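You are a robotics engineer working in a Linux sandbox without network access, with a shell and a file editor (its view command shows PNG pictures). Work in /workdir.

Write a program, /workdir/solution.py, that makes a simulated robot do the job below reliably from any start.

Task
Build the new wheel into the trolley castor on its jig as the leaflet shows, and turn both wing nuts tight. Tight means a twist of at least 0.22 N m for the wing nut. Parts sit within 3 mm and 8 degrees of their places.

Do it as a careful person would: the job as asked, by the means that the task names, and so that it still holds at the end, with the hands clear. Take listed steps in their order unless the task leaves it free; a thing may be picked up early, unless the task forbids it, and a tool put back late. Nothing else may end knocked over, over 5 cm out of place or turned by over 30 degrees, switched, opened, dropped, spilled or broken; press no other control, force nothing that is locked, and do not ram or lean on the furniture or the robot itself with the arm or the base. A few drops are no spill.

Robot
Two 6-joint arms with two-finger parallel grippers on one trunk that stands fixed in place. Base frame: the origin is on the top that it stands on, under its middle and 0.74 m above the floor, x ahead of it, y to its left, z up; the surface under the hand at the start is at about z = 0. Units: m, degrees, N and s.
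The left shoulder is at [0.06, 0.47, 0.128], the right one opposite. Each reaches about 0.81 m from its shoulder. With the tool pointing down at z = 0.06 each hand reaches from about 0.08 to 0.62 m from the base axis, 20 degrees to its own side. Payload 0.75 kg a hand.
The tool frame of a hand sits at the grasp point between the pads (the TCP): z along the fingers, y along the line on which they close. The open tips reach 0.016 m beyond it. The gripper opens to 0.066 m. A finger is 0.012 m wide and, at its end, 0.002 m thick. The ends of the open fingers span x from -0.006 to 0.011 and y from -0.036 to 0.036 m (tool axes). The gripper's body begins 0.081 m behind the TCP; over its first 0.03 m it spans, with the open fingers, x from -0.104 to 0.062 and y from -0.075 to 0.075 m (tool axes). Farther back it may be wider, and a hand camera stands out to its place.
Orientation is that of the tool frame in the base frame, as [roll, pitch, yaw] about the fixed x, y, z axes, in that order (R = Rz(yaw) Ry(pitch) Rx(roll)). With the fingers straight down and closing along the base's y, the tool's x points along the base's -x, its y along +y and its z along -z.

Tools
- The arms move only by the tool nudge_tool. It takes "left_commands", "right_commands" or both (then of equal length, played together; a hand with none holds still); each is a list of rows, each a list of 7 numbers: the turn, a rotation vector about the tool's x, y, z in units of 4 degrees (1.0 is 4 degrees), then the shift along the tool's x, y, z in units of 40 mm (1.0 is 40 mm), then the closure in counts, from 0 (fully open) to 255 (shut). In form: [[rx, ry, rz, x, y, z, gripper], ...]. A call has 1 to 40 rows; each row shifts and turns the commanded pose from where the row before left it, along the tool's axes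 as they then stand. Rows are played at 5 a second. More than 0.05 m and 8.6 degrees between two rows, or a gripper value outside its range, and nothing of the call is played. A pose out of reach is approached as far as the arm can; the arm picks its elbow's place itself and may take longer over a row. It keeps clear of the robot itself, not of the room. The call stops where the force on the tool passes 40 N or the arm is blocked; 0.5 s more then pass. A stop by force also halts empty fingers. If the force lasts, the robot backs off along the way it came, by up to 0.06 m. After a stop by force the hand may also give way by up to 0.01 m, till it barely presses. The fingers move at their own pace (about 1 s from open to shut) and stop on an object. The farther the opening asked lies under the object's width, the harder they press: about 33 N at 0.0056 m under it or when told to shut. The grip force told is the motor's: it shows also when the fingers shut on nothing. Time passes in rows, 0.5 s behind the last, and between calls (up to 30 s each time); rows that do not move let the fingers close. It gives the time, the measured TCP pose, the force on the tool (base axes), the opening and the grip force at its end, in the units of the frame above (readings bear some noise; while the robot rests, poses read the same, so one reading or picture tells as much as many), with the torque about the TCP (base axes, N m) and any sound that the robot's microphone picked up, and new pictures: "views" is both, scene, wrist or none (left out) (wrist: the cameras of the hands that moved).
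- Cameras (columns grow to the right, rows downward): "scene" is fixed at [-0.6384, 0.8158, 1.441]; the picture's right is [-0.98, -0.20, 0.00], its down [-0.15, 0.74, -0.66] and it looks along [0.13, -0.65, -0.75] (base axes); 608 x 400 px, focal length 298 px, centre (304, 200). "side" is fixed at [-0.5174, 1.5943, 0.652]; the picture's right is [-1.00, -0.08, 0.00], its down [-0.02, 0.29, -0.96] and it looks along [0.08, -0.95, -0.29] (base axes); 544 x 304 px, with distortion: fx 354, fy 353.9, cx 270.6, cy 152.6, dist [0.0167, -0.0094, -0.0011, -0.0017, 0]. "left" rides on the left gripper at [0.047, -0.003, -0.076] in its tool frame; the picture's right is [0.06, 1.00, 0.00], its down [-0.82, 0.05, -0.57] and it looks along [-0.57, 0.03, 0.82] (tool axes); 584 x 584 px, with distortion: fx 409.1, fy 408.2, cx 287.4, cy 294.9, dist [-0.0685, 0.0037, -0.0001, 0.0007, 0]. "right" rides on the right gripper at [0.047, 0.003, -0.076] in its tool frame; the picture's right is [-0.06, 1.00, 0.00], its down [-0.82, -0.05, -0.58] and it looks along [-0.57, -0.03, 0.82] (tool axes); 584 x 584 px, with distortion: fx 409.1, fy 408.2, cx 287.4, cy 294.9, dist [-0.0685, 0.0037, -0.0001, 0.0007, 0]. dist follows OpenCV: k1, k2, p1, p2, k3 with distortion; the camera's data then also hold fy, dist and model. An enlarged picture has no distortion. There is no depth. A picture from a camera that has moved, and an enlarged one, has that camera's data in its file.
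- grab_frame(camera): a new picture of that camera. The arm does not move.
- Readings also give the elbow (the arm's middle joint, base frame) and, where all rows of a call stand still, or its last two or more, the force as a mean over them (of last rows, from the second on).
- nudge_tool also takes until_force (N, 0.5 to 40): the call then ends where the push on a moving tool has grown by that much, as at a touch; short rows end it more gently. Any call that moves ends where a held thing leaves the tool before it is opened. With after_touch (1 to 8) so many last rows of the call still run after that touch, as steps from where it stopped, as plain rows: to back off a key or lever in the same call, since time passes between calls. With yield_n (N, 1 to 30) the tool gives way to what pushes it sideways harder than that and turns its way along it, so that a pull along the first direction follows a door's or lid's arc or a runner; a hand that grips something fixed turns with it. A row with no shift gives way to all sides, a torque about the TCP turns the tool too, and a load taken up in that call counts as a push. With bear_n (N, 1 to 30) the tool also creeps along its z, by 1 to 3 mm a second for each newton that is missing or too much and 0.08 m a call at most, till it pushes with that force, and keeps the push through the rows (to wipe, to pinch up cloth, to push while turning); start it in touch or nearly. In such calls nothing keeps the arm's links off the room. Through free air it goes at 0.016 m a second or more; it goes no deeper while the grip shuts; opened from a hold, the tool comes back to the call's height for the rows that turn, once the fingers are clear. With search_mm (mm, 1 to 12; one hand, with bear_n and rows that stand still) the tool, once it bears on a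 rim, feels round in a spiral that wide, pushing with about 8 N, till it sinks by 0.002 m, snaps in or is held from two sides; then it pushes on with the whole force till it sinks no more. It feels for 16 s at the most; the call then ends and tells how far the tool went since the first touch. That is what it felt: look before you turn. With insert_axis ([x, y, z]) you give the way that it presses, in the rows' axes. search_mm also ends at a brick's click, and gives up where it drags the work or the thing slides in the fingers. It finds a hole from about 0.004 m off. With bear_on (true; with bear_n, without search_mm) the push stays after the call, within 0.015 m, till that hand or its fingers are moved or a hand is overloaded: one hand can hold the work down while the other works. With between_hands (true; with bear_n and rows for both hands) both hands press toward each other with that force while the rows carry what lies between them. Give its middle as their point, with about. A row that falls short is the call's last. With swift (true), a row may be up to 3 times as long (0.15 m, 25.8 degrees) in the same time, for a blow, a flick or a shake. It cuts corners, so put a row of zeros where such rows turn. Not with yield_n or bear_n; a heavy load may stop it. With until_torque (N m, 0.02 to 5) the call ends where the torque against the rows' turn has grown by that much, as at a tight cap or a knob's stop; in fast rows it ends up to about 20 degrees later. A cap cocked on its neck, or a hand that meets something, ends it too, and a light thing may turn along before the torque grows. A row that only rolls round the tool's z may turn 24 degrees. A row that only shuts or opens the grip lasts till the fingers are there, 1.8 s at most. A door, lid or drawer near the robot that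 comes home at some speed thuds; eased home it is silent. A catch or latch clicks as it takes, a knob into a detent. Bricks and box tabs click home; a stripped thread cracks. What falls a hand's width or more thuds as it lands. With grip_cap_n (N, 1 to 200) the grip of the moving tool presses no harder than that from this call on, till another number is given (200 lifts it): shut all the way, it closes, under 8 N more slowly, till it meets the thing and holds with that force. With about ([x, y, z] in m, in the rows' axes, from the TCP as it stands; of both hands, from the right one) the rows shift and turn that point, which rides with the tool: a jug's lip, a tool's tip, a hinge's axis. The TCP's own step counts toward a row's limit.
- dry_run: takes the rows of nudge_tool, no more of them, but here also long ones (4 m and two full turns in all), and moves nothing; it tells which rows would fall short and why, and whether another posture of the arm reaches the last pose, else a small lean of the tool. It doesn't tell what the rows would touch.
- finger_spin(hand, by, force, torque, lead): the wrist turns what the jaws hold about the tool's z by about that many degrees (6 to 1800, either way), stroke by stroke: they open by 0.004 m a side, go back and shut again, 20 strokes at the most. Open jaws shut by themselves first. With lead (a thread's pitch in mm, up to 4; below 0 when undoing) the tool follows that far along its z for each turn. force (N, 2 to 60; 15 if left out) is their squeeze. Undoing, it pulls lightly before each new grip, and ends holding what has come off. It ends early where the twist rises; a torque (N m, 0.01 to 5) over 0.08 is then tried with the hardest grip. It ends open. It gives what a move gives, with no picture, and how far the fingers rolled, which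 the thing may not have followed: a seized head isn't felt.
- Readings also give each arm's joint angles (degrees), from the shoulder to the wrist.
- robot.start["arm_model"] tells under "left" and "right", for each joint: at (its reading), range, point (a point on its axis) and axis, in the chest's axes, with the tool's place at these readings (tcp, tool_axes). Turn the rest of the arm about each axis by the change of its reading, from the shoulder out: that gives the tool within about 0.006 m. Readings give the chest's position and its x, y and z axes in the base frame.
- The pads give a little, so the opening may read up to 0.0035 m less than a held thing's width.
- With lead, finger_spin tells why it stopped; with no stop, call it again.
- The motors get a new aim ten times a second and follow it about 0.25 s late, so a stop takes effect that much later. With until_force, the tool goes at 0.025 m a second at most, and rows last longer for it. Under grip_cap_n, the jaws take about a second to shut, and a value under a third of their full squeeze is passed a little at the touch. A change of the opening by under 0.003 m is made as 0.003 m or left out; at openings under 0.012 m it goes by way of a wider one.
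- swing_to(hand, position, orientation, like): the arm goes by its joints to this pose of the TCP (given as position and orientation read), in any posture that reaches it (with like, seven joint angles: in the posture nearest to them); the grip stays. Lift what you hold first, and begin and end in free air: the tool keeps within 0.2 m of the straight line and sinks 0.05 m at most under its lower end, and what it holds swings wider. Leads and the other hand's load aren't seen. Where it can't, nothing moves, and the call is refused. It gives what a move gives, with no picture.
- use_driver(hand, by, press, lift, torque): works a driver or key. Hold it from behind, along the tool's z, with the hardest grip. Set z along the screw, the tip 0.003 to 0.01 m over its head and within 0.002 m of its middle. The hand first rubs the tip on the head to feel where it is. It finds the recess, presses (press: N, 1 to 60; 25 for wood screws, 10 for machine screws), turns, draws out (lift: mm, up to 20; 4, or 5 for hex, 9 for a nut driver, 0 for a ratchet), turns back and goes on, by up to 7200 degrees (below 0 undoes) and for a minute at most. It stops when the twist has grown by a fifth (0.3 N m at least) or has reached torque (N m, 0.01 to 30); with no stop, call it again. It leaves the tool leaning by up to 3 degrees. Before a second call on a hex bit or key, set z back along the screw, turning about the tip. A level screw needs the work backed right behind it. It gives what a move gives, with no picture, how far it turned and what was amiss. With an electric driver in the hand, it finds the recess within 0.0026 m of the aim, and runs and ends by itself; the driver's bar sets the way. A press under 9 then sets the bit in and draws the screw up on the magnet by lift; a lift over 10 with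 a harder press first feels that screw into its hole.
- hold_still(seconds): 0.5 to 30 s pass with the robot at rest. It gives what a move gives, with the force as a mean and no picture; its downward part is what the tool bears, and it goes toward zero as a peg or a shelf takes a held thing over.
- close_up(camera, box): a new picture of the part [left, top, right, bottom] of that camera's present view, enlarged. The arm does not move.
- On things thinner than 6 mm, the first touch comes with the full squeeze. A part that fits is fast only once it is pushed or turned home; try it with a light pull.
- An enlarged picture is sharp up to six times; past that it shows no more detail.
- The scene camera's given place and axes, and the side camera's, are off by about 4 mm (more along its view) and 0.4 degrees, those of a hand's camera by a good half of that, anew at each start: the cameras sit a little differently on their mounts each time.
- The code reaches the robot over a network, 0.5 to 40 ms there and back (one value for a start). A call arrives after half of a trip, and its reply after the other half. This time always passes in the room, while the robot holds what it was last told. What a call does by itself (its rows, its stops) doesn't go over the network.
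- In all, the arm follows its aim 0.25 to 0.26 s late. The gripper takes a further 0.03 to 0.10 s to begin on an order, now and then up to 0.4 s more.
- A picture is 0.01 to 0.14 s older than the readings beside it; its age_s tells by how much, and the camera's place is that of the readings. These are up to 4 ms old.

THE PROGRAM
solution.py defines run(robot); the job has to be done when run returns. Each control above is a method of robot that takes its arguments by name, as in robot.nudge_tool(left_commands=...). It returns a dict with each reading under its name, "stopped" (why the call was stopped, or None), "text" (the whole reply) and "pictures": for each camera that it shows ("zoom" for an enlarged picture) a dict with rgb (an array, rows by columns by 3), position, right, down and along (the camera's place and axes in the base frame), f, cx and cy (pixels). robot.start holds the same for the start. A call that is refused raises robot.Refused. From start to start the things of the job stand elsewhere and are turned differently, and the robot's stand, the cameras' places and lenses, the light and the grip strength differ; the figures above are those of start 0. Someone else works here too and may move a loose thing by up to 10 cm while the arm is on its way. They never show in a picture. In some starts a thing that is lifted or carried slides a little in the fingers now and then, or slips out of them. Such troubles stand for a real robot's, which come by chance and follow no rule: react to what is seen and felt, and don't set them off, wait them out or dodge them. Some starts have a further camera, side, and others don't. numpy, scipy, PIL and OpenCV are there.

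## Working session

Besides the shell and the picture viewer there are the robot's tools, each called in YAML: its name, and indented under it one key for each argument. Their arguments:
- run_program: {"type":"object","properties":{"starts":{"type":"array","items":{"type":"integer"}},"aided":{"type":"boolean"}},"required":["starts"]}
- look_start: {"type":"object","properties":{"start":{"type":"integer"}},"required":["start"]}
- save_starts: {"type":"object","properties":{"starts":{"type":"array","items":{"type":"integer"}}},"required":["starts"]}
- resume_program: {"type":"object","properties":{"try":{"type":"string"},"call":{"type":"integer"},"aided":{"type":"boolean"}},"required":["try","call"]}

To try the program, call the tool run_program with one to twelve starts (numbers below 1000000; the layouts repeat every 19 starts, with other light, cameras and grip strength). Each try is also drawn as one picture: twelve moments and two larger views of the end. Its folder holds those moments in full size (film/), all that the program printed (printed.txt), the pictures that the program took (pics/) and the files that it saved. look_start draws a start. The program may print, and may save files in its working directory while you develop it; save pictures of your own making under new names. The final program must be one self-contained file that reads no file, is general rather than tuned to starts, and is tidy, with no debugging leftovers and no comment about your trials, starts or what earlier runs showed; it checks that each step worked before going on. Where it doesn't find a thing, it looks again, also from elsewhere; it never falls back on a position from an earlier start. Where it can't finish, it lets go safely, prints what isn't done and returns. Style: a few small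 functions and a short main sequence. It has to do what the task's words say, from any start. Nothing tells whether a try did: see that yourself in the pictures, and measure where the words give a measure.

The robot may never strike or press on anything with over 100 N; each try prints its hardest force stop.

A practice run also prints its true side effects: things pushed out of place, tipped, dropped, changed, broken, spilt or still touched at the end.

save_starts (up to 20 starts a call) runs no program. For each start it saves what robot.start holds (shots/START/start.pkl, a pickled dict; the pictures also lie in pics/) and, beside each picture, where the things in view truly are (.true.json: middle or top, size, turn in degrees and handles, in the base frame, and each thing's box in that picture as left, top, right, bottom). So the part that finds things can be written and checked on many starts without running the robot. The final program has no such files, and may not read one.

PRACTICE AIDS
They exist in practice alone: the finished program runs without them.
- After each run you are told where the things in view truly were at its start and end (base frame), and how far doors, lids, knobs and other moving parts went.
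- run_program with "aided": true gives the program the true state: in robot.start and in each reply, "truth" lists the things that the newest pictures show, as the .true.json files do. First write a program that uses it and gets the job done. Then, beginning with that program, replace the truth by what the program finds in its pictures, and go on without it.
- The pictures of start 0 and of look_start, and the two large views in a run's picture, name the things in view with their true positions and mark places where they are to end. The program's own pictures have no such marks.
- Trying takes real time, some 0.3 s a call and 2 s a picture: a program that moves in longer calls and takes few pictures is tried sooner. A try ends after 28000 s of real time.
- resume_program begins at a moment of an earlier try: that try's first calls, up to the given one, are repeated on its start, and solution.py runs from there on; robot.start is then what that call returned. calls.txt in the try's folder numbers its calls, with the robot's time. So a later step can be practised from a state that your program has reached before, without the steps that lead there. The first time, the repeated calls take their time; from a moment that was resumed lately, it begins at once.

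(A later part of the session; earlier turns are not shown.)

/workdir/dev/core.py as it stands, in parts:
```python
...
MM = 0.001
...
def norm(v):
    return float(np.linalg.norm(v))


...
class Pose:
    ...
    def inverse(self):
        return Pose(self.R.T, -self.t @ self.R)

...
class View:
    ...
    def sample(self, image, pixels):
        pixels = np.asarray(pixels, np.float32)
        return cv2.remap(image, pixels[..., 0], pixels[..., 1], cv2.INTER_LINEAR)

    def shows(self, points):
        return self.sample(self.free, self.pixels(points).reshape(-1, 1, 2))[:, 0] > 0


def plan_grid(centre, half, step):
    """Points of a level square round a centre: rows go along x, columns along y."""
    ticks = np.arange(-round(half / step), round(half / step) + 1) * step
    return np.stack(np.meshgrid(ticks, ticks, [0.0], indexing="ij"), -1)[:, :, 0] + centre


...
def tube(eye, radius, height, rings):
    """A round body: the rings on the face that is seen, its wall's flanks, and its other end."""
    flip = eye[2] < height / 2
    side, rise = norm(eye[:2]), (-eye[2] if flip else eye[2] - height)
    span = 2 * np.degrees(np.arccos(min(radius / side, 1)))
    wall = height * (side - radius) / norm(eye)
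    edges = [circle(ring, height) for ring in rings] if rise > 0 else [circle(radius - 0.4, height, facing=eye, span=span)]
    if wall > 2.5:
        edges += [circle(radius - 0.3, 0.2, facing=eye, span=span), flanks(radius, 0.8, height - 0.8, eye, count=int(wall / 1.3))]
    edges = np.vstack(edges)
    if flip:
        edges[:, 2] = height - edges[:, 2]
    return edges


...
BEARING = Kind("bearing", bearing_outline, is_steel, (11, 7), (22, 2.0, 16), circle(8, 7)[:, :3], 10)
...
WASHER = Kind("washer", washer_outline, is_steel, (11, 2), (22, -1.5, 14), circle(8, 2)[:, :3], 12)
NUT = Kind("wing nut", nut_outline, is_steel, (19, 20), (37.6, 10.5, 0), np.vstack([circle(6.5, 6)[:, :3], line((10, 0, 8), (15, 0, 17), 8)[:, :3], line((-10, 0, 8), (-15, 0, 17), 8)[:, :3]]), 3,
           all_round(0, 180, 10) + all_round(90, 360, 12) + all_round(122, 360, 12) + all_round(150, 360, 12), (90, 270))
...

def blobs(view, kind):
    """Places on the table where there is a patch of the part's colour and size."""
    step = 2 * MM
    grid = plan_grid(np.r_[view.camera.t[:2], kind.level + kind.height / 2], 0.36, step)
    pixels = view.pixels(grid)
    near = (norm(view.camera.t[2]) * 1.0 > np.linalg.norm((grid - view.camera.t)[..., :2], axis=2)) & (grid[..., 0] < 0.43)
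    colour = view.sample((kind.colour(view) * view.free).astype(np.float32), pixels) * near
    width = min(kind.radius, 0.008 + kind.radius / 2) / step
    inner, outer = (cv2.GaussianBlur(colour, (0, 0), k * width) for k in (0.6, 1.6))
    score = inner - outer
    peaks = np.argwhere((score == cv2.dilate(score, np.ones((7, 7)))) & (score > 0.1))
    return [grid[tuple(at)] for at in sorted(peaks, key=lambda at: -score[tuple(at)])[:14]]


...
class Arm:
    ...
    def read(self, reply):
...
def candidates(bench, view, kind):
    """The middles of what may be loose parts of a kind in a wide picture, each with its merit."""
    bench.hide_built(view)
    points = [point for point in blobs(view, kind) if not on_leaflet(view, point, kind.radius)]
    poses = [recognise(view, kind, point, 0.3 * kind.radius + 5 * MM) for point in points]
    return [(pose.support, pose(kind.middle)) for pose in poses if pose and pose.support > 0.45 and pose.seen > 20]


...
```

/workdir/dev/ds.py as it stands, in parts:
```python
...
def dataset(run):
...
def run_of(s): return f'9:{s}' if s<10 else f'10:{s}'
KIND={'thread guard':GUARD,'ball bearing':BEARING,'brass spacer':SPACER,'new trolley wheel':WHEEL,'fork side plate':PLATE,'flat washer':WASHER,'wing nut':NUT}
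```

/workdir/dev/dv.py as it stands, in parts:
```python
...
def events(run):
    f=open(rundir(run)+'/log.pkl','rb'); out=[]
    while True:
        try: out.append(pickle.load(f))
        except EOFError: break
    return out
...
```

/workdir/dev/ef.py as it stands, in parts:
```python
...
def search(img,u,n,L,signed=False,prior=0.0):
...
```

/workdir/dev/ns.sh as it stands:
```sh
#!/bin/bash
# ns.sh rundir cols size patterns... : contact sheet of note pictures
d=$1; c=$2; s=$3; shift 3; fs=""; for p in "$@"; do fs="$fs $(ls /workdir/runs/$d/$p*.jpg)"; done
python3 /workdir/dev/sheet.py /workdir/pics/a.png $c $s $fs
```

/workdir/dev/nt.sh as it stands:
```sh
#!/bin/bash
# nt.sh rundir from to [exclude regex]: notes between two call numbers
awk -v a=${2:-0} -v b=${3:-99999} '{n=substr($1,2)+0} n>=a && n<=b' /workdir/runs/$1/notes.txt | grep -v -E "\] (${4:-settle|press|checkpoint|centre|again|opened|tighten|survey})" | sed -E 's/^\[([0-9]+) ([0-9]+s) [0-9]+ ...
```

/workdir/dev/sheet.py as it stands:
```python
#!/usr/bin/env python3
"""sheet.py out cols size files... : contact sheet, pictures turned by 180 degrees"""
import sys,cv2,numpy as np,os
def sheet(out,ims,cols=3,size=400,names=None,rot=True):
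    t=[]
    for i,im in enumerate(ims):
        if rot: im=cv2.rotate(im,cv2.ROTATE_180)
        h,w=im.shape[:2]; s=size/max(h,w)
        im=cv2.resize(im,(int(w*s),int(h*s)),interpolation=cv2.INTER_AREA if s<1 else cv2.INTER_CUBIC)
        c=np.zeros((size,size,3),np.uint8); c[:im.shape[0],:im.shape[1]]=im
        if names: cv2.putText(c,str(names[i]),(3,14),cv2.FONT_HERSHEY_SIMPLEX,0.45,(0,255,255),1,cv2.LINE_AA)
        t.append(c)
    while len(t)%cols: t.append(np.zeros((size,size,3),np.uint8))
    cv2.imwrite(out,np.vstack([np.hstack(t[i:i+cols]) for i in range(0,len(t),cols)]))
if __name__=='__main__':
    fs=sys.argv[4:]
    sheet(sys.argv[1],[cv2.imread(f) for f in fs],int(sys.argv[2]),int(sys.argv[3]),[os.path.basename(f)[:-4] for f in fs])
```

```bash
cd /workdir && cat > dev/tx.py <<'EOF'
"""tx.py RUN LO HI: texts of calls"""
from dv import *
ev=[e for e in events(sys.argv[1]) if e[0]=='call']
off=int(sys.argv[4]) if len(sys.argv)>4 else 0
for n in range(int(sys.argv[2]),int(sys.argv[3])+1):
    e=ev[n-1-off]
    kw=e[1][1]
    print(n,e[1][0],{k:(len(v) if isinstance(v,list) and k.endswith('commands') else v) for k,v in kw.items()})
    if 'left_position' in e[2]:
        h='right' if 'right_commands' in kw else 'left'
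        print('   ',e[2]['stopped'],e[2][h+'_position'],e[2][h+'_orientation'],e[2][h+'_joint angles'])
        print('   ',[l for l in e[2]['text'].split('\n') if not l.startswith(('left_','right_','chest','t:'))][:3])
EOF
python3 dev/tx.py 23:10 730 736 | cut -c1-600
```

```text
730 nudge_tool {'right_commands': 3, 'views': 'none'}
    None [0.1718, -0.3571, 0.1306] [177.5, -1.0, -120.7] [42.7, -35.4, 0.0, 140.2, 2.1, 76.9, -17.2]
    ["right joints allow a turn about the tool's z of: [190.0, -150.0]", 'stops so far: 2, the hardest at 45 N']
731 nudge_tool {'right_commands': 25, 'views': 'none'}
    None [0.163, -0.3634, 0.132] [177.2, -36.9, -3.0] [97.4, -42.8, 0.0, 151.6, -35.8, 83.7, -70.6]
    ["right joints allow a turn about the tool's z of: [240.0, -100.0]", 'stops so far: 2, the hardest at 45 N']
732 nudge_tool {'right_commands': 8, 'views': 'none'}
    None [0.1657, -0.3649, 0.0927] [177.1, -38.3, -3.2] [98.0, -37.4, 0.0, 158.1, -38.2, 75.3, -62.5]
    ["right hand out of reach, approached as far as the arm can: row 4 (row 4: the arm would meet the robot's body; short by 0.005 m and 0.0 degrees)", "right joints allow a turn about the tool's z of: [0.0, -40.0]", 'stops so far: 2, the hardest at 45 N']
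733 close_up {'camera': 'right', 'box': [221, 201, 367, 347]}
734 nudge_tool {'right_commands': 8, 'views': 'none'}
    None [0.1658, -0.3649, 0.0927] [177.1, -38.3, -3.1] [98.0, -37.3, 0.0, 158.1, -38.2, 75.2, -62.5]
    ["right hand out of reach, approached as far as the arm can: row 1 (row 1: the arm would meet the robot's body; short by 0.006 m and 1.0 degrees)", "right joints allow a turn about the tool's z of: [0.0, -40.0]", 'stops so far: 2, the hardest at 45 N']
735 nudge_tool {'right_commands': 1, 'views': 'none'}
    None [0.1654, -0.3641, 0.0908] [177.5, -37.7, -3.4] [97.5, -37.3, 0.0, 158.2, -38.0, 74.4, -62.7]
    ["right joints allow a turn about the tool's z of: [0.0, -40.0]", 'stops so far: 2, the hardest at 45 N']
736 nudge_tool {'right_commands': 1, 'views': 'none'}
    None [0.1654, -0.3641, 0.0907] [177.6, -37.7, -3.5] [97.4, -37.4, 0.0, 158.2, -38.0, 74.3, -62.7]
    ["right hand out of reach, approached as far as the arm can: row 1 (row 1: the arm would meet the robot's body; short by 0.005 m and 1.0 degrees)", "right joints allow a turn about the tool's z of: [0.0, -40.0]", 'stops so far: 2, the hardest at 45 N']
```

```bash
cd /workdir && cat > /tmp/a.py <<'EOF'
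import sys; sys.path.insert(0,'/workdir/dev')
from dv import *
for r in sorted(glob.glob('/workdir/runs/0[012]*/log.pkl')):
    if int(r.split('/')[-2][:3])<9: continue
    ev=[e for e in events(os.path.dirname(r)) if e[0]=='call']
    c=0
    for n,e in enumerate(ev):
        t=e[2].get('text','')
        if 'out of reach' in t:
            c+=1
            if c<3:
                h='right' if 'right_commands' in e[1][1] else 'left'
                print(r.split('/')[-2],n+1,e[2][h+'_joint angles'],[l for l in t.split('\n') if 'out of reach' in l][0][50:170])
ev=events('23:10'); print(ev[0][2]['arm_model']['right'])
EOF
python3 /tmp/a.py; dev/nt.sh 023_start9 425 700 | grep -E 'inspect|TROUB|====|grip' | head -70
```

```text
023_start0 652 [87.9, 17.6, 0.0, 84.2, -2.5, 77.2, -77.6] rm can: row 23 (row 23: the arm would meet the robot's body; short by 0.008 m and 2.0 degrees)
023_start0 653 [87.9, 17.6, 0.0, 84.1, -2.5, 77.2, -77.6] rm can: row 1 (row 1: the arm would meet the robot's body; short by 0.027 m and 5.0 degrees)
023_start10 550 [106.0, 1.3, 0.0, 106.8, 2.3, 73.4, 5.4] arm can: row 7 (row 7: the arm would meet the robot's body; short by 0.014 m and 2.0 degrees)
023_start10 551 [106.0, 1.3, 0.0, 106.8, 2.3, 73.3, 5.4] arm can: row 1 (row 1: the arm would meet the robot's body; short by 0.009 m and 1.0 degrees)
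023_start6 1033 [97.2, 14.7, 0.0, 88.6, -2.2, 77.8, 5.8] rm can: row 14 (row 14: the arm would meet the robot's body; short by 0.003 m and 0.0 degrees)
023_start6 1034 [97.2, 14.8, 0.0, 88.5, -2.2, 77.8, 5.9] rm can: row 1 (row 1: the arm would meet the robot's body; short by 0.03 m and 0.0 degrees)
{'at': [49.38, -0.34, 0.0, 82.23, -0.01, 99.02, 49.13], 'range': [[-175.0, 175.0], [-104.0, 70.0], [0.0, 0.0], [2.0, 178.0], [-175.0, 175.0], [-105.0, 126.0], [-175.0, 175.0]], 'point': [[0.06, -0.47, -0.048], [0.06, -0.47, 0.0], [0.06, -0.47, 0.0], [0.0976, -0.4262, 0.3004], [0.2265, -0.2759, 0.3286], [0.2909, -0.2007, 0.3427], [0.2899, -0.202, 0.238]], 'axis': [[0.0, 0.0, 1.0], [-0.7591, 0.651, 0.0], [0.0, 0.0, 0.0], [-0.7591, 0.651, 0.0], [0.6445, 0.7515, 0.1412], [-0.7591, 0.651, -0.0001], [-0.0102, -0.0121, -0.9999]], 'slides': [False, False, False, False, False, False, False], 'tcp': [0.289, -0.2031, 0.143], 'tool_axes': [[-1.0, -0.0035, 0.0094], [-0.0036, 0.9999, -0.012], [-0.0094, -0.0121, -0.9999]]}
425 ===== nut 
429 inspect nut n052 at=[409.6,-182.2,23.1] tilt=87.4 sup=0.54/86
431 inspect nut n053 at=[409.0,-185.5,35.9] tilt=84.8 sup=0.53/83
435 inspect nut n054 at=[409.7,-183.0,33.0] tilt=85.9 sup=0.50/79
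440 inspect nut n055 at=[422.3,213.5,14.2] tilt=81.9 sup=0.57/91
447 inspect nut n057 at=[143.3,-291.5,0.8] tilt=0.8 sup=0.89/115
447 grip arm=right ready=True lean=0.0
458 gripped opening=36.5 force=33.1
586 ===== nut 
590 inspect nut n065 at=[430.1,-199.4,12.1] tilt=82.5 sup=0.56/89
594 inspect nut n066 at=[195.7,-261.1,22.6] tilt=139.3 sup=0.71/110
594 TROUBLE why=the nut is out of reach at=[193.73,-269.92,81.89]
600 inspect nut n068 at=[195.8,-261.0,22.7] tilt=139.4 sup=0.66/103
600 TROUBLE why=the nut is out of reach at=[196.1,-265.53,81.83]
608 inspect nut n071 at=[195.7,-261.1,22.9] tilt=138.9 sup=0.72/112
608 TROUBLE why=the nut is out of reach at=[191.26,-270.78,94.54]
614 inspect nut n073 at=[196.0,-260.6,21.4] tilt=140.0 sup=0.68/106
614 TROUBLE why=the nut is out of reach at=[194.5,-266.03,79.54]
620 inspect nut n075 at=[195.7,-261.0,22.6] tilt=139.0 sup=0.72/112
620 TROUBLE why=the nut is out of reach at=[197.65,-264.82,78.16]
626 inspect nut n077 at=[195.8,-261.1,22.4] tilt=139.1 sup=0.70/109
626 TROUBLE why=the nut is out of reach at=[195.96,-266.38,83.75]
632 inspect nut n079 at=[428.2,-201.3,14.6] tilt=84.0 sup=0.53/85
636 inspect nut n080 at=[195.5,-260.9,22.4] tilt=139.7 sup=0.67/105
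636 TROUBLE why=the nut is out of reach at=[192.93,-267.52,84.11]
644 inspect nut n083 at=[196.2,-260.7,20.4] tilt=141.5 sup=0.63/99
644 TROUBLE why=the nut is out of reach at=[191.67,-270.19,95.13]
```

```bash
cd /workdir && grep survey runs/023_start9/notes.txt | head -12; dev/ns.sh 023_start9 3 560 n052 n055 n056 n065 n066 n067
```

```text
[38 84s 135] survey  n001 spot=[270.0, 260.0, 0.0]
[176 222s 416] survey  n018 spot=[270.0, -260.0, 0.0]
[386 453s 910] survey  n045 spot=[270.0, -260.0, 0.0]
[388 456s 914] survey  n046 spot=[340.0, -150.0, 10.0]
[444 529s 1066] survey  n056 spot=[140.0, -260.0, 0.0]
[597 744s 1743] survey  n067 spot=[193.73, -269.92, 0.0]
[603 754s 1762] survey  n069 spot=[196.1, -265.53, 0.0]
[605 756s 1767] survey  n070 spot=[140.0, -310.0, 10.0]
[611 764s 1781] survey  n072 spot=[191.26, -270.78, 0.0]
[617 773s 1797] survey  n074 spot=[194.5, -266.03, 0.0]
[623 782s 1815] survey  n076 spot=[197.65, -264.82, 0.0]
[629 791s 1831] survey  n078 spot=[195.96, -266.38, 0.0]
```

View /workdir/pics/a.png

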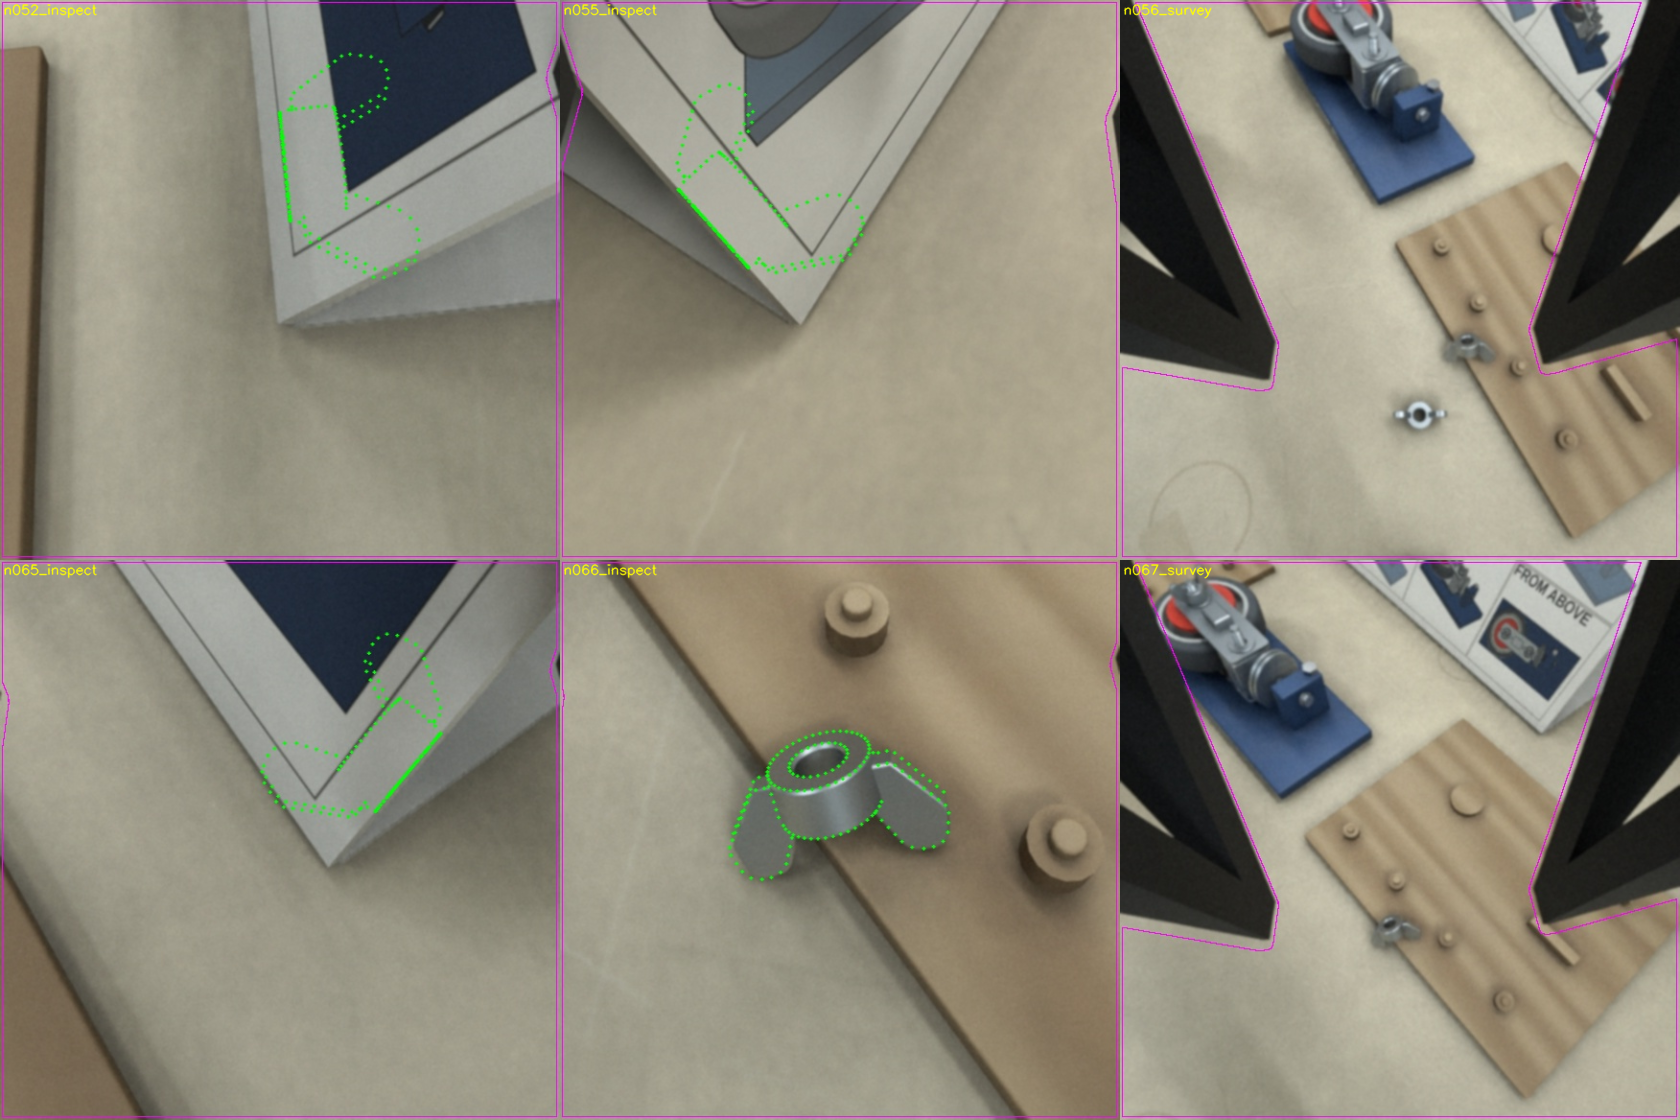

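```bash
cd /workdir && cat dev/build.sh && python3 - <<'EOF'
import re
p='src/35_parts.py'; s=open(p).read()
s=s.replace("for ring in rings] if rise > 0 else","for ring in rings] if rise > side / 8 else")
old=s[s.index("def blobs(view, kind):"):]
new='''def disc(radius):
    return cv2.getStructuringElement(cv2.MORPH_ELLIPSE, (2 * radius + 1,) * 2)


def blobs(view, kind, jig):
    """Places on the table with a patch of the part's colour and size that does not belong to something broader."""
    step = 2 * MM
    grid = plan_grid(np.r_[view.camera.t[:2], kind.level + kind.height / 2], 0.36, step)
    pixels = view.pixels(grid)
    free, colour, warmth = (view.sample(image.astype(np.float32), pixels) for image in (view.free, kind.colour(view), view.warmth))
    near = (view.camera.t[2] > np.linalg.norm((grid - view.camera.t)[..., :2], axis=2)) & (grid[..., 0] < 0.43)
    width = min(kind.radius, 0.008 + kind.radius / 2) / step
    inner, outer = (cv2.GaussianBlur(colour * free, (0, 0), k * width) for k in (0.6, 1.6))
    score = inner - outer
    peaks = (score == cv2.dilate(score, disc(3))) & (score > 0.1) & near
    if kind.colour is is_steel and kind.radius < 0.02:
        blue = (warmth < -0.3) & np.any(np.abs(jig.inverse()(grid)) > [0.115, 0.055, 1], axis=2)
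        cool, seen = (cv2.filter2D(image * free, -1, disc(8)) for image in (np.maximum(colour, blue), 1))
        peaks &= cv2.dilate(np.uint8(cool > np.maximum(0.85 * seen, 150)), disc(12)) == 0
    return [grid[tuple(at)] for at in sorted(np.argwhere(peaks), key=lambda at: -score[tuple(at)])[:14]]


'''
s=s.replace(old,new); open(p,'w').write(s)
p='src/60_find.py'; s=open(p).read()
s=s.replace("blobs(view, kind) if","blobs(view, kind, bench.jig) if"); open(p,'w').write(s)
EOF
dev/build.sh; cat > dev/y1.py <<'EOF'
from ds import *
import core
from multiprocessing import Pool
cv2.setNumThreads(1)
def one(s):
    out,truth,jig,arms=dataset(run_of(s)); rows=[]
    class B:
        built=[]
        def hide_built(v): pass
    B.jig=jig
    for name,kind in KIND.items():
        if kind not in (NUT,WASHER,BEARING): continue
        ts=[np.array(t['centre']) for t in truth if name in t['name']]
        for i,(tag,v,d) in enumerate(out):
            if tag!='survey': continue
            for m,p in candidates(B,v,kind):
                dist=[norm((t-p)[:2]) for t in ts]; k=int(np.argmin(dist))
                rows.append((s,kind.name,i,m,k if dist[k]<0.014 else -1,p))
        for k,t in enumerate(ts): rows.append((s,kind.name,-1,0,k,t))
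    return rows
if __name__=='__main__':
    rows=sum(Pool(2).map(one,range(19)),[]); pickle.dump(rows,open('/tmp/y1.pkl','wb'))
    for kn in ('wing nut','washer','bearing'):
        print(kn)
        for s in range(19):
            r=[x for x in rows if x[0]==s and x[1]==kn]
            print(' ',s,[sorted([int(100*x[3]) for x in r if x[4]==k and x[2]>=0])[::-1] for k in sorted({x[4] for x in r if x[4]>=0})],'false',[(int(100*x[3]),int(x[5][0]*1e3),int(x[5][1]*1e3)) for x in sorted(r,key=lambda x:-x[3]) if x[4]<0][:4],sum(x[4]<0 for x in r))
EOF
time python3 dev/y1.py | tr -d ' '
```

```text
#!/bin/bash
cd /workdir; cat src/[0-8]*.py | grep -v '  # dev$' > dev/core.py
wingnut
0[[73],[82,79,54]]false[(53,327,221),(47,241,-135),(47,331,215),(45,323,223)]4
1[[88],[60]]false[(52,332,137)]1
2[[63],[69]]false[(53,292,202),(46,285,199),(45,218,-78)]3
3[[75],[74,66]]false[(54,333,377),(53,340,378),(51,332,372),(45,357,242)]4
4[[76,62,48],[83,71,71]]false[(64,400,367),(62,313,258),(56,311,263),(56,312,267)]9
5[[73],[83,81,80]]false[(57,275,174),(54,272,184),(47,394,-579),(46,268,183)]4
6[[71],[75,70,63]]false[(65,320,258),(51,316,388),(48,240,-158),(48,310,390)]5
7[[76,75,71],[75]]false[(65,351,221),(49,349,355),(49,248,-58),(47,346,222)]4
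8[[89,78,73],[82]]false[(59,281,239),(55,277,225),(54,285,230),(48,277,364)]5
9[[68],[64,46]]false[(67,285,303),(52,297,162),(48,293,160),(47,297,169)]5
10[[76],[81,80,65]]false[(58,312,186),(49,311,178)]2
11[[50],[79,54]]false[(64,371,192),(57,290,234),(52,307,368),(49,302,371)]6
12[[78,76,76],[74]]false[(53,356,371),(46,347,237)]2
13[[82],[79,68,62]]false[(50,305,199),(49,308,194),(45,309,330),(45,309,197)]4
14[[83,80,79],[74]]false[(66,370,185),(53,359,181),(52,379,322),(50,360,184)]4
15[[67],[76,58]]false[(62,362,197),(52,359,197),(52,368,190),(48,363,190)]5
16[[67,67,66],[66]]false[(60,336,226),(49,331,227),(48,329,356),(46,338,221)]4
17[[72],[78,70,56]]false[(50,259,209)]1
18[[49],[69,62]]false[(50,348,226),(45,333,362)]2
washer
0[[97,94,94],[100,100,97]]false[(79,328,216),(74,328,221),(68,327,353),(65,324,218)]7
1[[100,100,93,89],[100,100,100]]false[(73,332,136),(66,321,275),(63,325,272),(59,329,142)]5
2[[93,91,90],[100,91,89]]false[(79,290,202),(65,288,207),(62,285,203),(58,270,334)]7
3[[97,91,88],[100,92]]false[(74,330,375),(73,330,377),(72,354,243),(60,350,249)]5
4[[92,89,89],[100,97,97]]false[(81,314,394),(80,313,260),(70,308,394),(66,311,255)]13
5[[100,100,100],[100,97,91]]false[(75,268,179),(68,266,185),(60,250,311),(60,134,-226)]8
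6[[94,94,88],[100,96,88,88]]false[(78,314,387),(77,322,258),(72,321,255),(63,310,390)]10
7[[97,94,92],[100,93]]false[(81,346,224),(78,347,227),(75,344,223),(74,352,359)]7
8[[98,96,89],[98,98,93]]false[(81,278,232),(73,285,229),(70,277,364),(69,284,236)]9
9[[88,88],[98,92,88,74]]false[(81,296,162),(73,284,303),(62,293,165),(58,280,295)]7
10[[100,98,97,85],[98,97,97,93]]false[(78,311,187),(69,307,180),(58,289,311),(56,291,315)]7
11[[100,93],[100,93,89]]false[(94,284,238),(81,290,234),(80,302,368),(70,289,241)]9
12[[100,100,100],[97,92,89]]false[(89,350,235),(72,347,236),(72,353,371),(63,350,367)]6
13[[100,97,89],[100,100,94]]false[(74,304,197),(69,181,-165),(63,301,197),(58,305,328)]6
14[[100,98,94],[100,97,97]]false[(81,379,322),(80,369,185),(77,360,181),(65,371,307)]8
15[[100,100,97],[100,98,89]]false[(75,360,193),(75,364,192),(75,369,328),(72,372,323)]6
16[[93,89,89],[97,93,91]]false[(74,337,220),(73,334,225),(68,331,222),(59,331,356)]6
17[[100,94,85],[100,100,92]]false[(78,258,211),(62,86,-206),(58,256,216),(56,255,212)]6
18[[92,89,87],[]]false[(70,343,227),(65,345,226),(60,328,359),(55,343,230)]7
bearing
0[[76,60],[90,83,66,63]]false[(50,160,-210),(47,165,-204)]2
1[[88,86],[100,96]]false[(57,142,-310),(54,220,-257),(47,214,-254)]3
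2[[60,60],[82,62,62,60]]false[(46,156,-358)]1
3[[96,81,76],[95,78]]false[(60,224,-130),(60,208,-128),(51,208,-178)]3
4[[100,97,84],[100,97,91,87,47]]false[(61,163,-123),(60,207,-107),(47,156,-125),(46,160,-197)]5
5[[83,70,60,60],[60,60,53]]false[(61,135,-235),(60,189,-183),(52,202,-234),(48,202,-241)]6
6[[85,62,60],[90,82,62,60]]false[(56,164,-205),(52,160,-211),(50,239,-109)]3
7[[100,85],[98,90,87,56]]false[(58,161,-213),(57,135,-333),(56,161,-219),(47,169,-219)]4
8[[71,66,63],[85,80,74,61]]false[(53,118,-188),(52,196,-187),(47,193,-129),(46,192,-141)]4
9[[83,73,60,52],[86,60,60]]false[(53,141,-293),(53,221,-234),(52,219,-239)]3
10[[91,85,73,60],[61,60]]false[(60,234,-240),(56,133,-221),(48,132,-227),(47,139,-224)]5
11[[92,78,61],[91,88,70,66]]false[(60,144,-114),(58,138,-164),(57,101,-134),(51,141,-114)]5
12[[74,60],[85,75]]false[(60,217,-178),(53,138,-326)]2
13[[60,60],[80,73,71,60]]false[(50,183,-168),(48,119,-343)]2
14[[94,72],[96,91,85,78]]false[(47,161,-232)]1
15[[92,90],[95,89,85,75]]false[(48,113,-310),(46,214,-156)]2
16[[86,83,60],[60,60]]false[(53,333,221),(51,174,-224),(46,175,-228)]3
17[[64,60,60],[71,60,60]]false[(60,154,-149),(60,154,-199),(55,89,-208),(50,156,-194)]5
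18[[60,60],[86,75,60]]false[(48,211,-141)]1
real	1m38.347s
user	3m1.831s
sys	0m3.748s
```

```bash
cd /workdir && cat > /tmp/a.py <<'EOF'
import sys; sys.path.insert(0,'/workdir/dev')
from ds import *
ims=[]
for s in (18,11,3):
    out,truth,jig,arms=dataset(run_of(s))
    print(s,[(t['name'][:12],t['centre'],t['tilt']) for t in truth if any(w in t['name'] for w in ('nut','washer','wheel'))])
    vs=[v for tag,v,d in out if tag=='survey' and v.camera.t[1]<0]
    t=np.mean([t['centre'] for t in truth if 'washer' in t['name']],0)
    vs=sorted(vs,key=lambda v:-v.shows(plan_grid(t,0.06,0.01).reshape(-1,3)).mean()+norm(v.camera.t-t))
    for v in vs[:2]:
        ims.append(v.sample(v.rgb,v.pixels(plan_grid(t,0.1,0.0004)))[::-1,::-1,::-1].clip(0,255).astype(np.uint8))
cv2.imwrite('/workdir/pics/a.png',np.vstack([np.hstack(ims[0::2]),np.hstack(ims[1::2])]))
EOF
python3 /tmp/a.py
```

```text
18 [('new trolley ', [0.272, -0.192, 0.025], 4), ('wing nut', [0.17, -0.22, 0.012], 20), ('wing nut', [0.124, -0.258, 0.01], 0), ('wheel board', [0.272, -0.235, 0.01], 0), ('flat washer', [0.215, -0.138, 0.017], 0), ('flat washer', [0.213, -0.193, 0.017], 0)]
11 [('new trolley ', [0.218, -0.168, 0.026], 6), ('flat washer', [0.147, -0.106, 0.017], 0), ('flat washer', [0.142, -0.161, 0.017], 0), ('wing nut', [0.044, -0.242, 0.01], 0), ('wheel board', [0.197, -0.207, 0.01], 0), ('wing nut', [0.103, -0.13, 0.01], 0)]
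3 [('new trolley ', [0.305, -0.162, 0.027], 0), ('wheel board', [0.274, -0.217, 0.01], 0), ('wing nut', [0.132, -0.334, 0.01], 0), ('wing nut', [0.168, -0.295, 0.011], 6), ('flat washer', [0.216, -0.121, 0.017], 0), ('flat washer', [0.215, -0.176, 0.017], 0)]
```

View /workdir/pics/a.png

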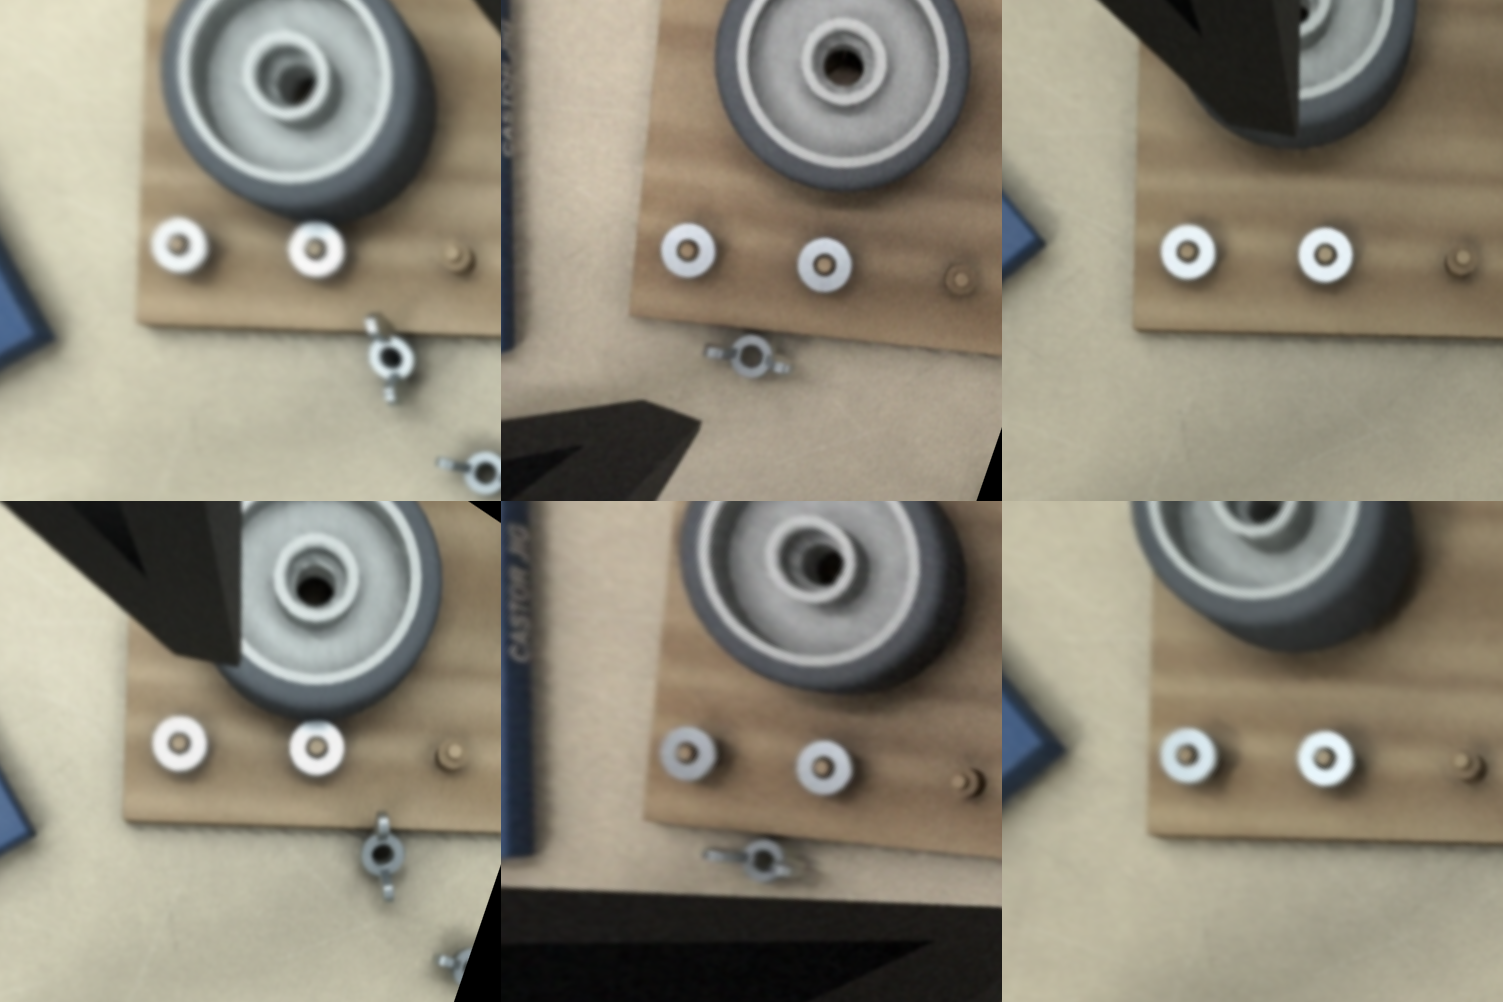

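```bash
cd /workdir && ls runs/023_start10/film | head -20; python3 - <<'EOF'
import cv2,numpy as np
a=cv2.imread('/workdir/start0/pics/000_scene.png'); b=cv2.imread('/workdir/start0/pics/000_side.png')
c=cv2.imread('/workdir/runs/023_start10/n081_inspect.jpg'); d=cv2.imread('/workdir/runs/023_start10/n088_survey.jpg')
r=lambda im,w,h: cv2.resize(im,(w,h),interpolation=cv2.INTER_CUBIC)
cv2.imwrite('/workdir/pics/a.png',np.vstack([np.hstack([r(a,760,500),r(b,840,500)]),np.hstack([r(c,500,500),r(d,500,500),np.zeros((500,600,3),np.uint8)])]))
EOF
```

```text
00_0s.png
01_36s.png
02_87s.png
03_132s.png
04_186s.png
05_290s.png
06_404s.png
07_617s.png
08_726s.png
09_848s.png
10_1053s.png
11_1191s.png
```

View /workdir/pics/a.png

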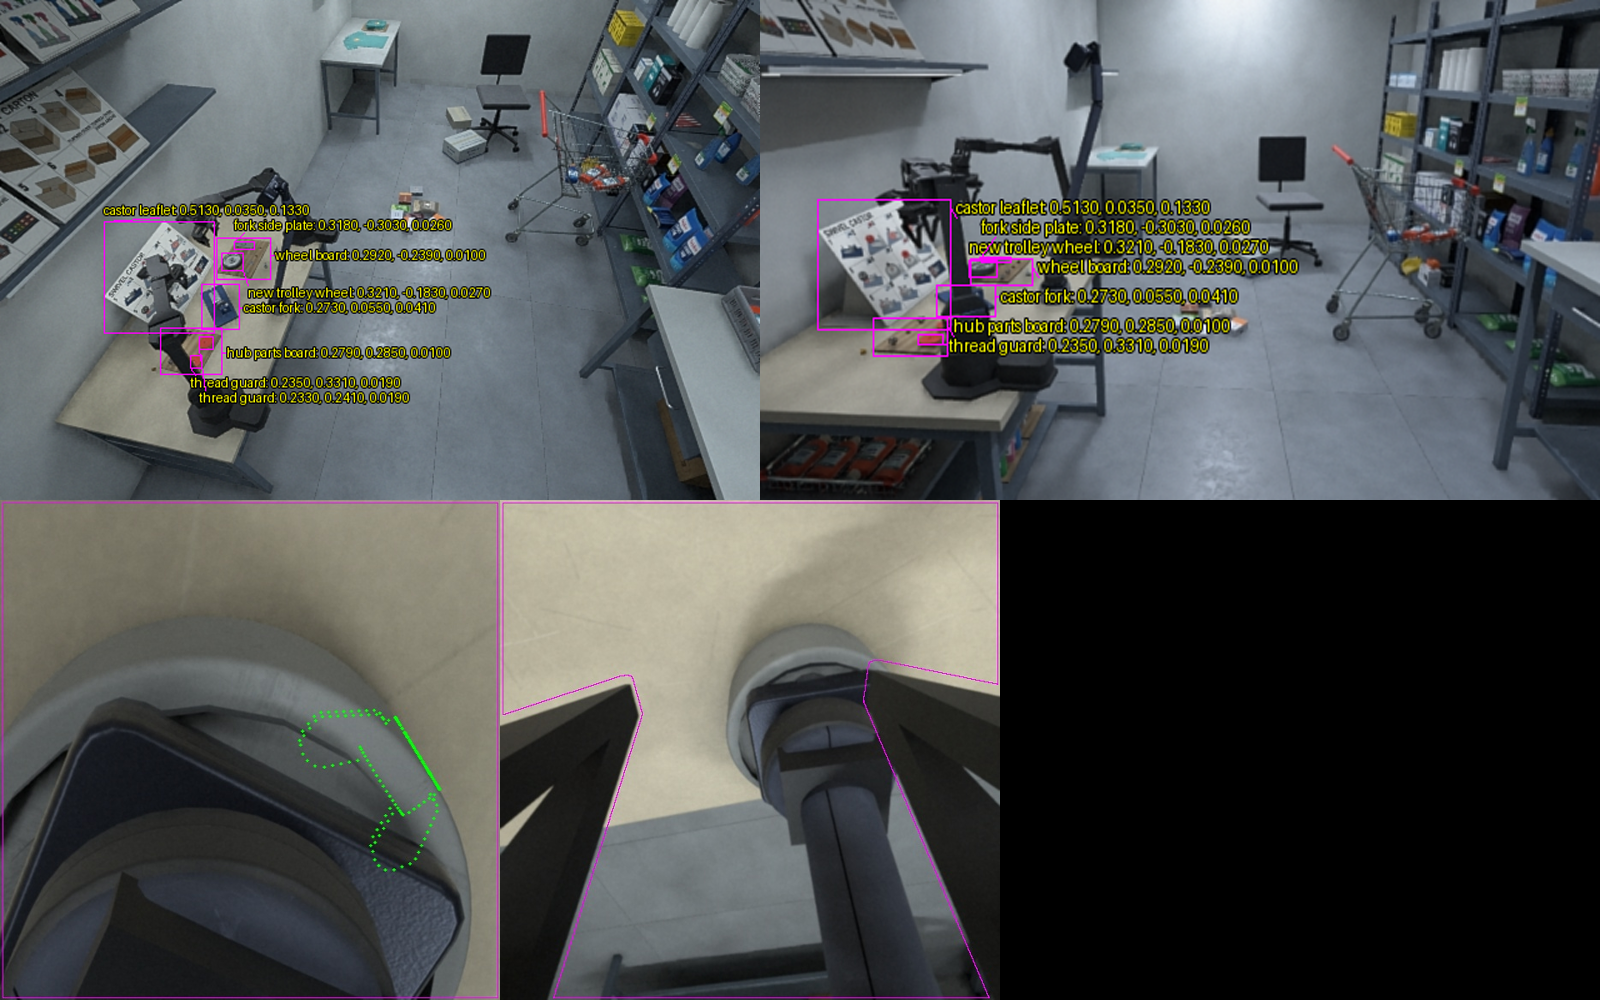

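```bash
cd /workdir && ls runs/023_start0 | grep -v '^n[0-9]' | tr '\n' ' '; for r in 023_start0 023_start6 023_start9; do echo $r; grep -E 'tighten|stroke|placed wing' runs/$r/notes.txt | python3 -c "
import sys,re
out=''
for l in sys.stdin:
    n=l.split()[0][1:]
    if 'tighten' in l:
        w=re.search(r'wrist=(\S+)',l).group(1); t=eval(re.search(r'torque=(\[.*?\])',l).group(1)); out+=f' {float(w):.0f}:{t[2]:.2f}'
    elif 'stroke' in l:
        w=re.search(r'wrist=(\S+)',l).group(1); t=eval(re.search(r'torque=(\[.*?\])',l).group(1)); m=eval(re.search(r'miss=(\[.*?\])',l).group(1)); out+=f' S({float(w):.0f},{t[2]:.2f},m{m[0]:.0f},{m[1]:.0f},{m[2]:.0f})'
    else:
        out+='\n'+n+' '+re.search(r'high=.*',l).group(0)
print(out)
"; done
```

```text
calls.txt film film.png log.pkl notes.txt pics printed.txt samples.pkl solution.py state_139.pkl state_205.pkl state_251.pkl state_339.pkl state_36.pkl state_395.pkl state_434.pkl state_468.pkl state_514.pkl state_640.pkl state_76.pkl 023_start0

554 high=8.69 at=[317.6, 20.2, 75.7] tilt=1.4 sup=0.84/127 S(90,0.04,m-2,2,2) S(90,0.05,m-2,2,2) S(89,0.05,m-2,2,4) S(90,0.01,m0,2,3)
582 high=5.0 at=[317.8, 20.0, 72.0] tilt=1.7 sup=0.88/124 S(90,0.03,m-1,2,3) S(90,0.01,m-2,2,-0) S(89,0.03,m-3,2,2) S(89,0.05,m-2,2,1)
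615 high=2.6 at=[317.6, 19.9, 69.6] tilt=2.1 sup=0.91/129 S(89,0.04,m-3,2,2) S(89,0.06,m-3,2,2) 53:0.01 55:0.07 56:0.27 58:0.29 59:0.29 61:0.32 63:0.32 65:0.32 67:0.35 68:0.46 S(68,0.46,m-2,2,2)
640 high=1.21 at=[317.7, 19.9, 68.2] tilt=1.5 sup=0.78/110
717 high=7.22 at=[266.0, 65.9, 75.2] tilt=1.2 sup=0.89/134 S(89,0.06,m2,-0,3) S(89,0.04,m2,-1,3) S(89,0.06,m2,-0,3) S(89,0.08,m2,0,1)
749 high=4.68 at=[266.0, 66.0, 72.7] tilt=2.1 sup=0.91/128 S(89,0.03,m2,-1,2) S(90,0.05,m2,-0,2) S(90,0.07,m2,-1,3) S(89,0.09,m2,-2,4)
771 high=3.04 at=[266.1, 66.6, 71.0] tilt=2.0 sup=0.91/129 S(89,0.04,m3,1,1) S(90,0.05,m3,3,1) S(89,0.05,m2,-0,3) -58:0.08 -57:0.11 -54:0.18 -52:0.17 -51:0.17 -49:0.13 -47:0.19 -45:0.18 -43:0.18 -41:0.18 -39:0.18 -37:0.25 -35:0.28 -34:0.26 -31:0.28 -30:0.30 -28:0.32 -26:0.32 -24:0.32 -22:0.34 -20:0.40 -18:0.42 -16:0.43 -14:0.48 S(-14,0.48,m-4,2,3)
824 high=-0.09 at=[265.7, 66.6, 67.9] tilt=2.1 sup=0.86/121
023_start6

748 high=8.44 at=[287.3, 160.5, 75.4] tilt=1.5 sup=0.88/136 S(89,0.06,m2,1,1) S(90,0.05,m1,0,0) S(90,-0.01,m1,1,0) S(89,0.07,m2,1,0)
774 high=4.99 at=[287.2, 160.5, 72.0] tilt=1.7 sup=0.72/102 S(89,0.06,m2,0,2) S(89,0.01,m2,1,2) S(89,0.01,m2,1,2) S(89,0.00,m2,-0,2)
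796 high=3.87 at=[287.5, 160.5, 70.9] tilt=1.3 sup=0.75/107 S(90,0.05,m3,3,1) S(89,0.05,m3,3,1) S(89,0.05,m3,3,1) -49:0.04 -47:0.04 -46:0.11 -45:0.28 -43:0.32 -42:0.34 -40:0.35 -37:0.33 -37:0.53 S(-37,0.53,m-1,2,1)
828 high=2.22 at=[286.5, 160.5, 69.2] tilt=1.4 sup=0.67/94 -34:0.05 -32:0.00 -31:0.12 -29:0.12 -27:0.14 -27:0.48 S(-27,0.48,m-2,-0,1)
846 high=0.62 at=[286.0, 162.4, 67.6] tilt=0.4 sup=0.71/100
932 high=13.8 at=[218.5, 155.2, 81.8] tilt=0.7 sup=0.25/36
1092 high=14.3 at=[218.7, 155.2, 82.3] tilt=1.4 sup=0.24/34
023_start9

477 high=8.19 at=[225.6, 53.5, 75.2] tilt=1.8 sup=0.77/113 S(89,0.05,m-1,1,1) S(90,0.02,m-2,1,3) S(90,0.05,m-3,0,1) S(89,0.04,m-2,1,2)
520 high=5.26 at=[225.6, 53.5, 72.3] tilt=1.5 sup=0.77/108 S(89,0.05,m-2,1,3) S(89,0.05,m-2,1,2) S(90,0.03,m-2,1,4) S(89,0.03,m-1,2,5)
542 high=2.47 at=[225.6, 53.4, 69.5] tilt=1.1 sup=0.77/109 S(90,0.06,m-2,1,2) S(90,0.04,m-0,2,7) 89:0.14 91:0.16 93:0.18 95:0.24 97:0.22 98:0.27 100:0.26 103:0.31 104:0.34 106:0.33 108:0.30 110:0.32 110:0.62 S(110,0.62,m-2,2,1)
586 high=0.49 at=[225.2, 53.4, 67.5] tilt=2.1 sup=0.83/118
```

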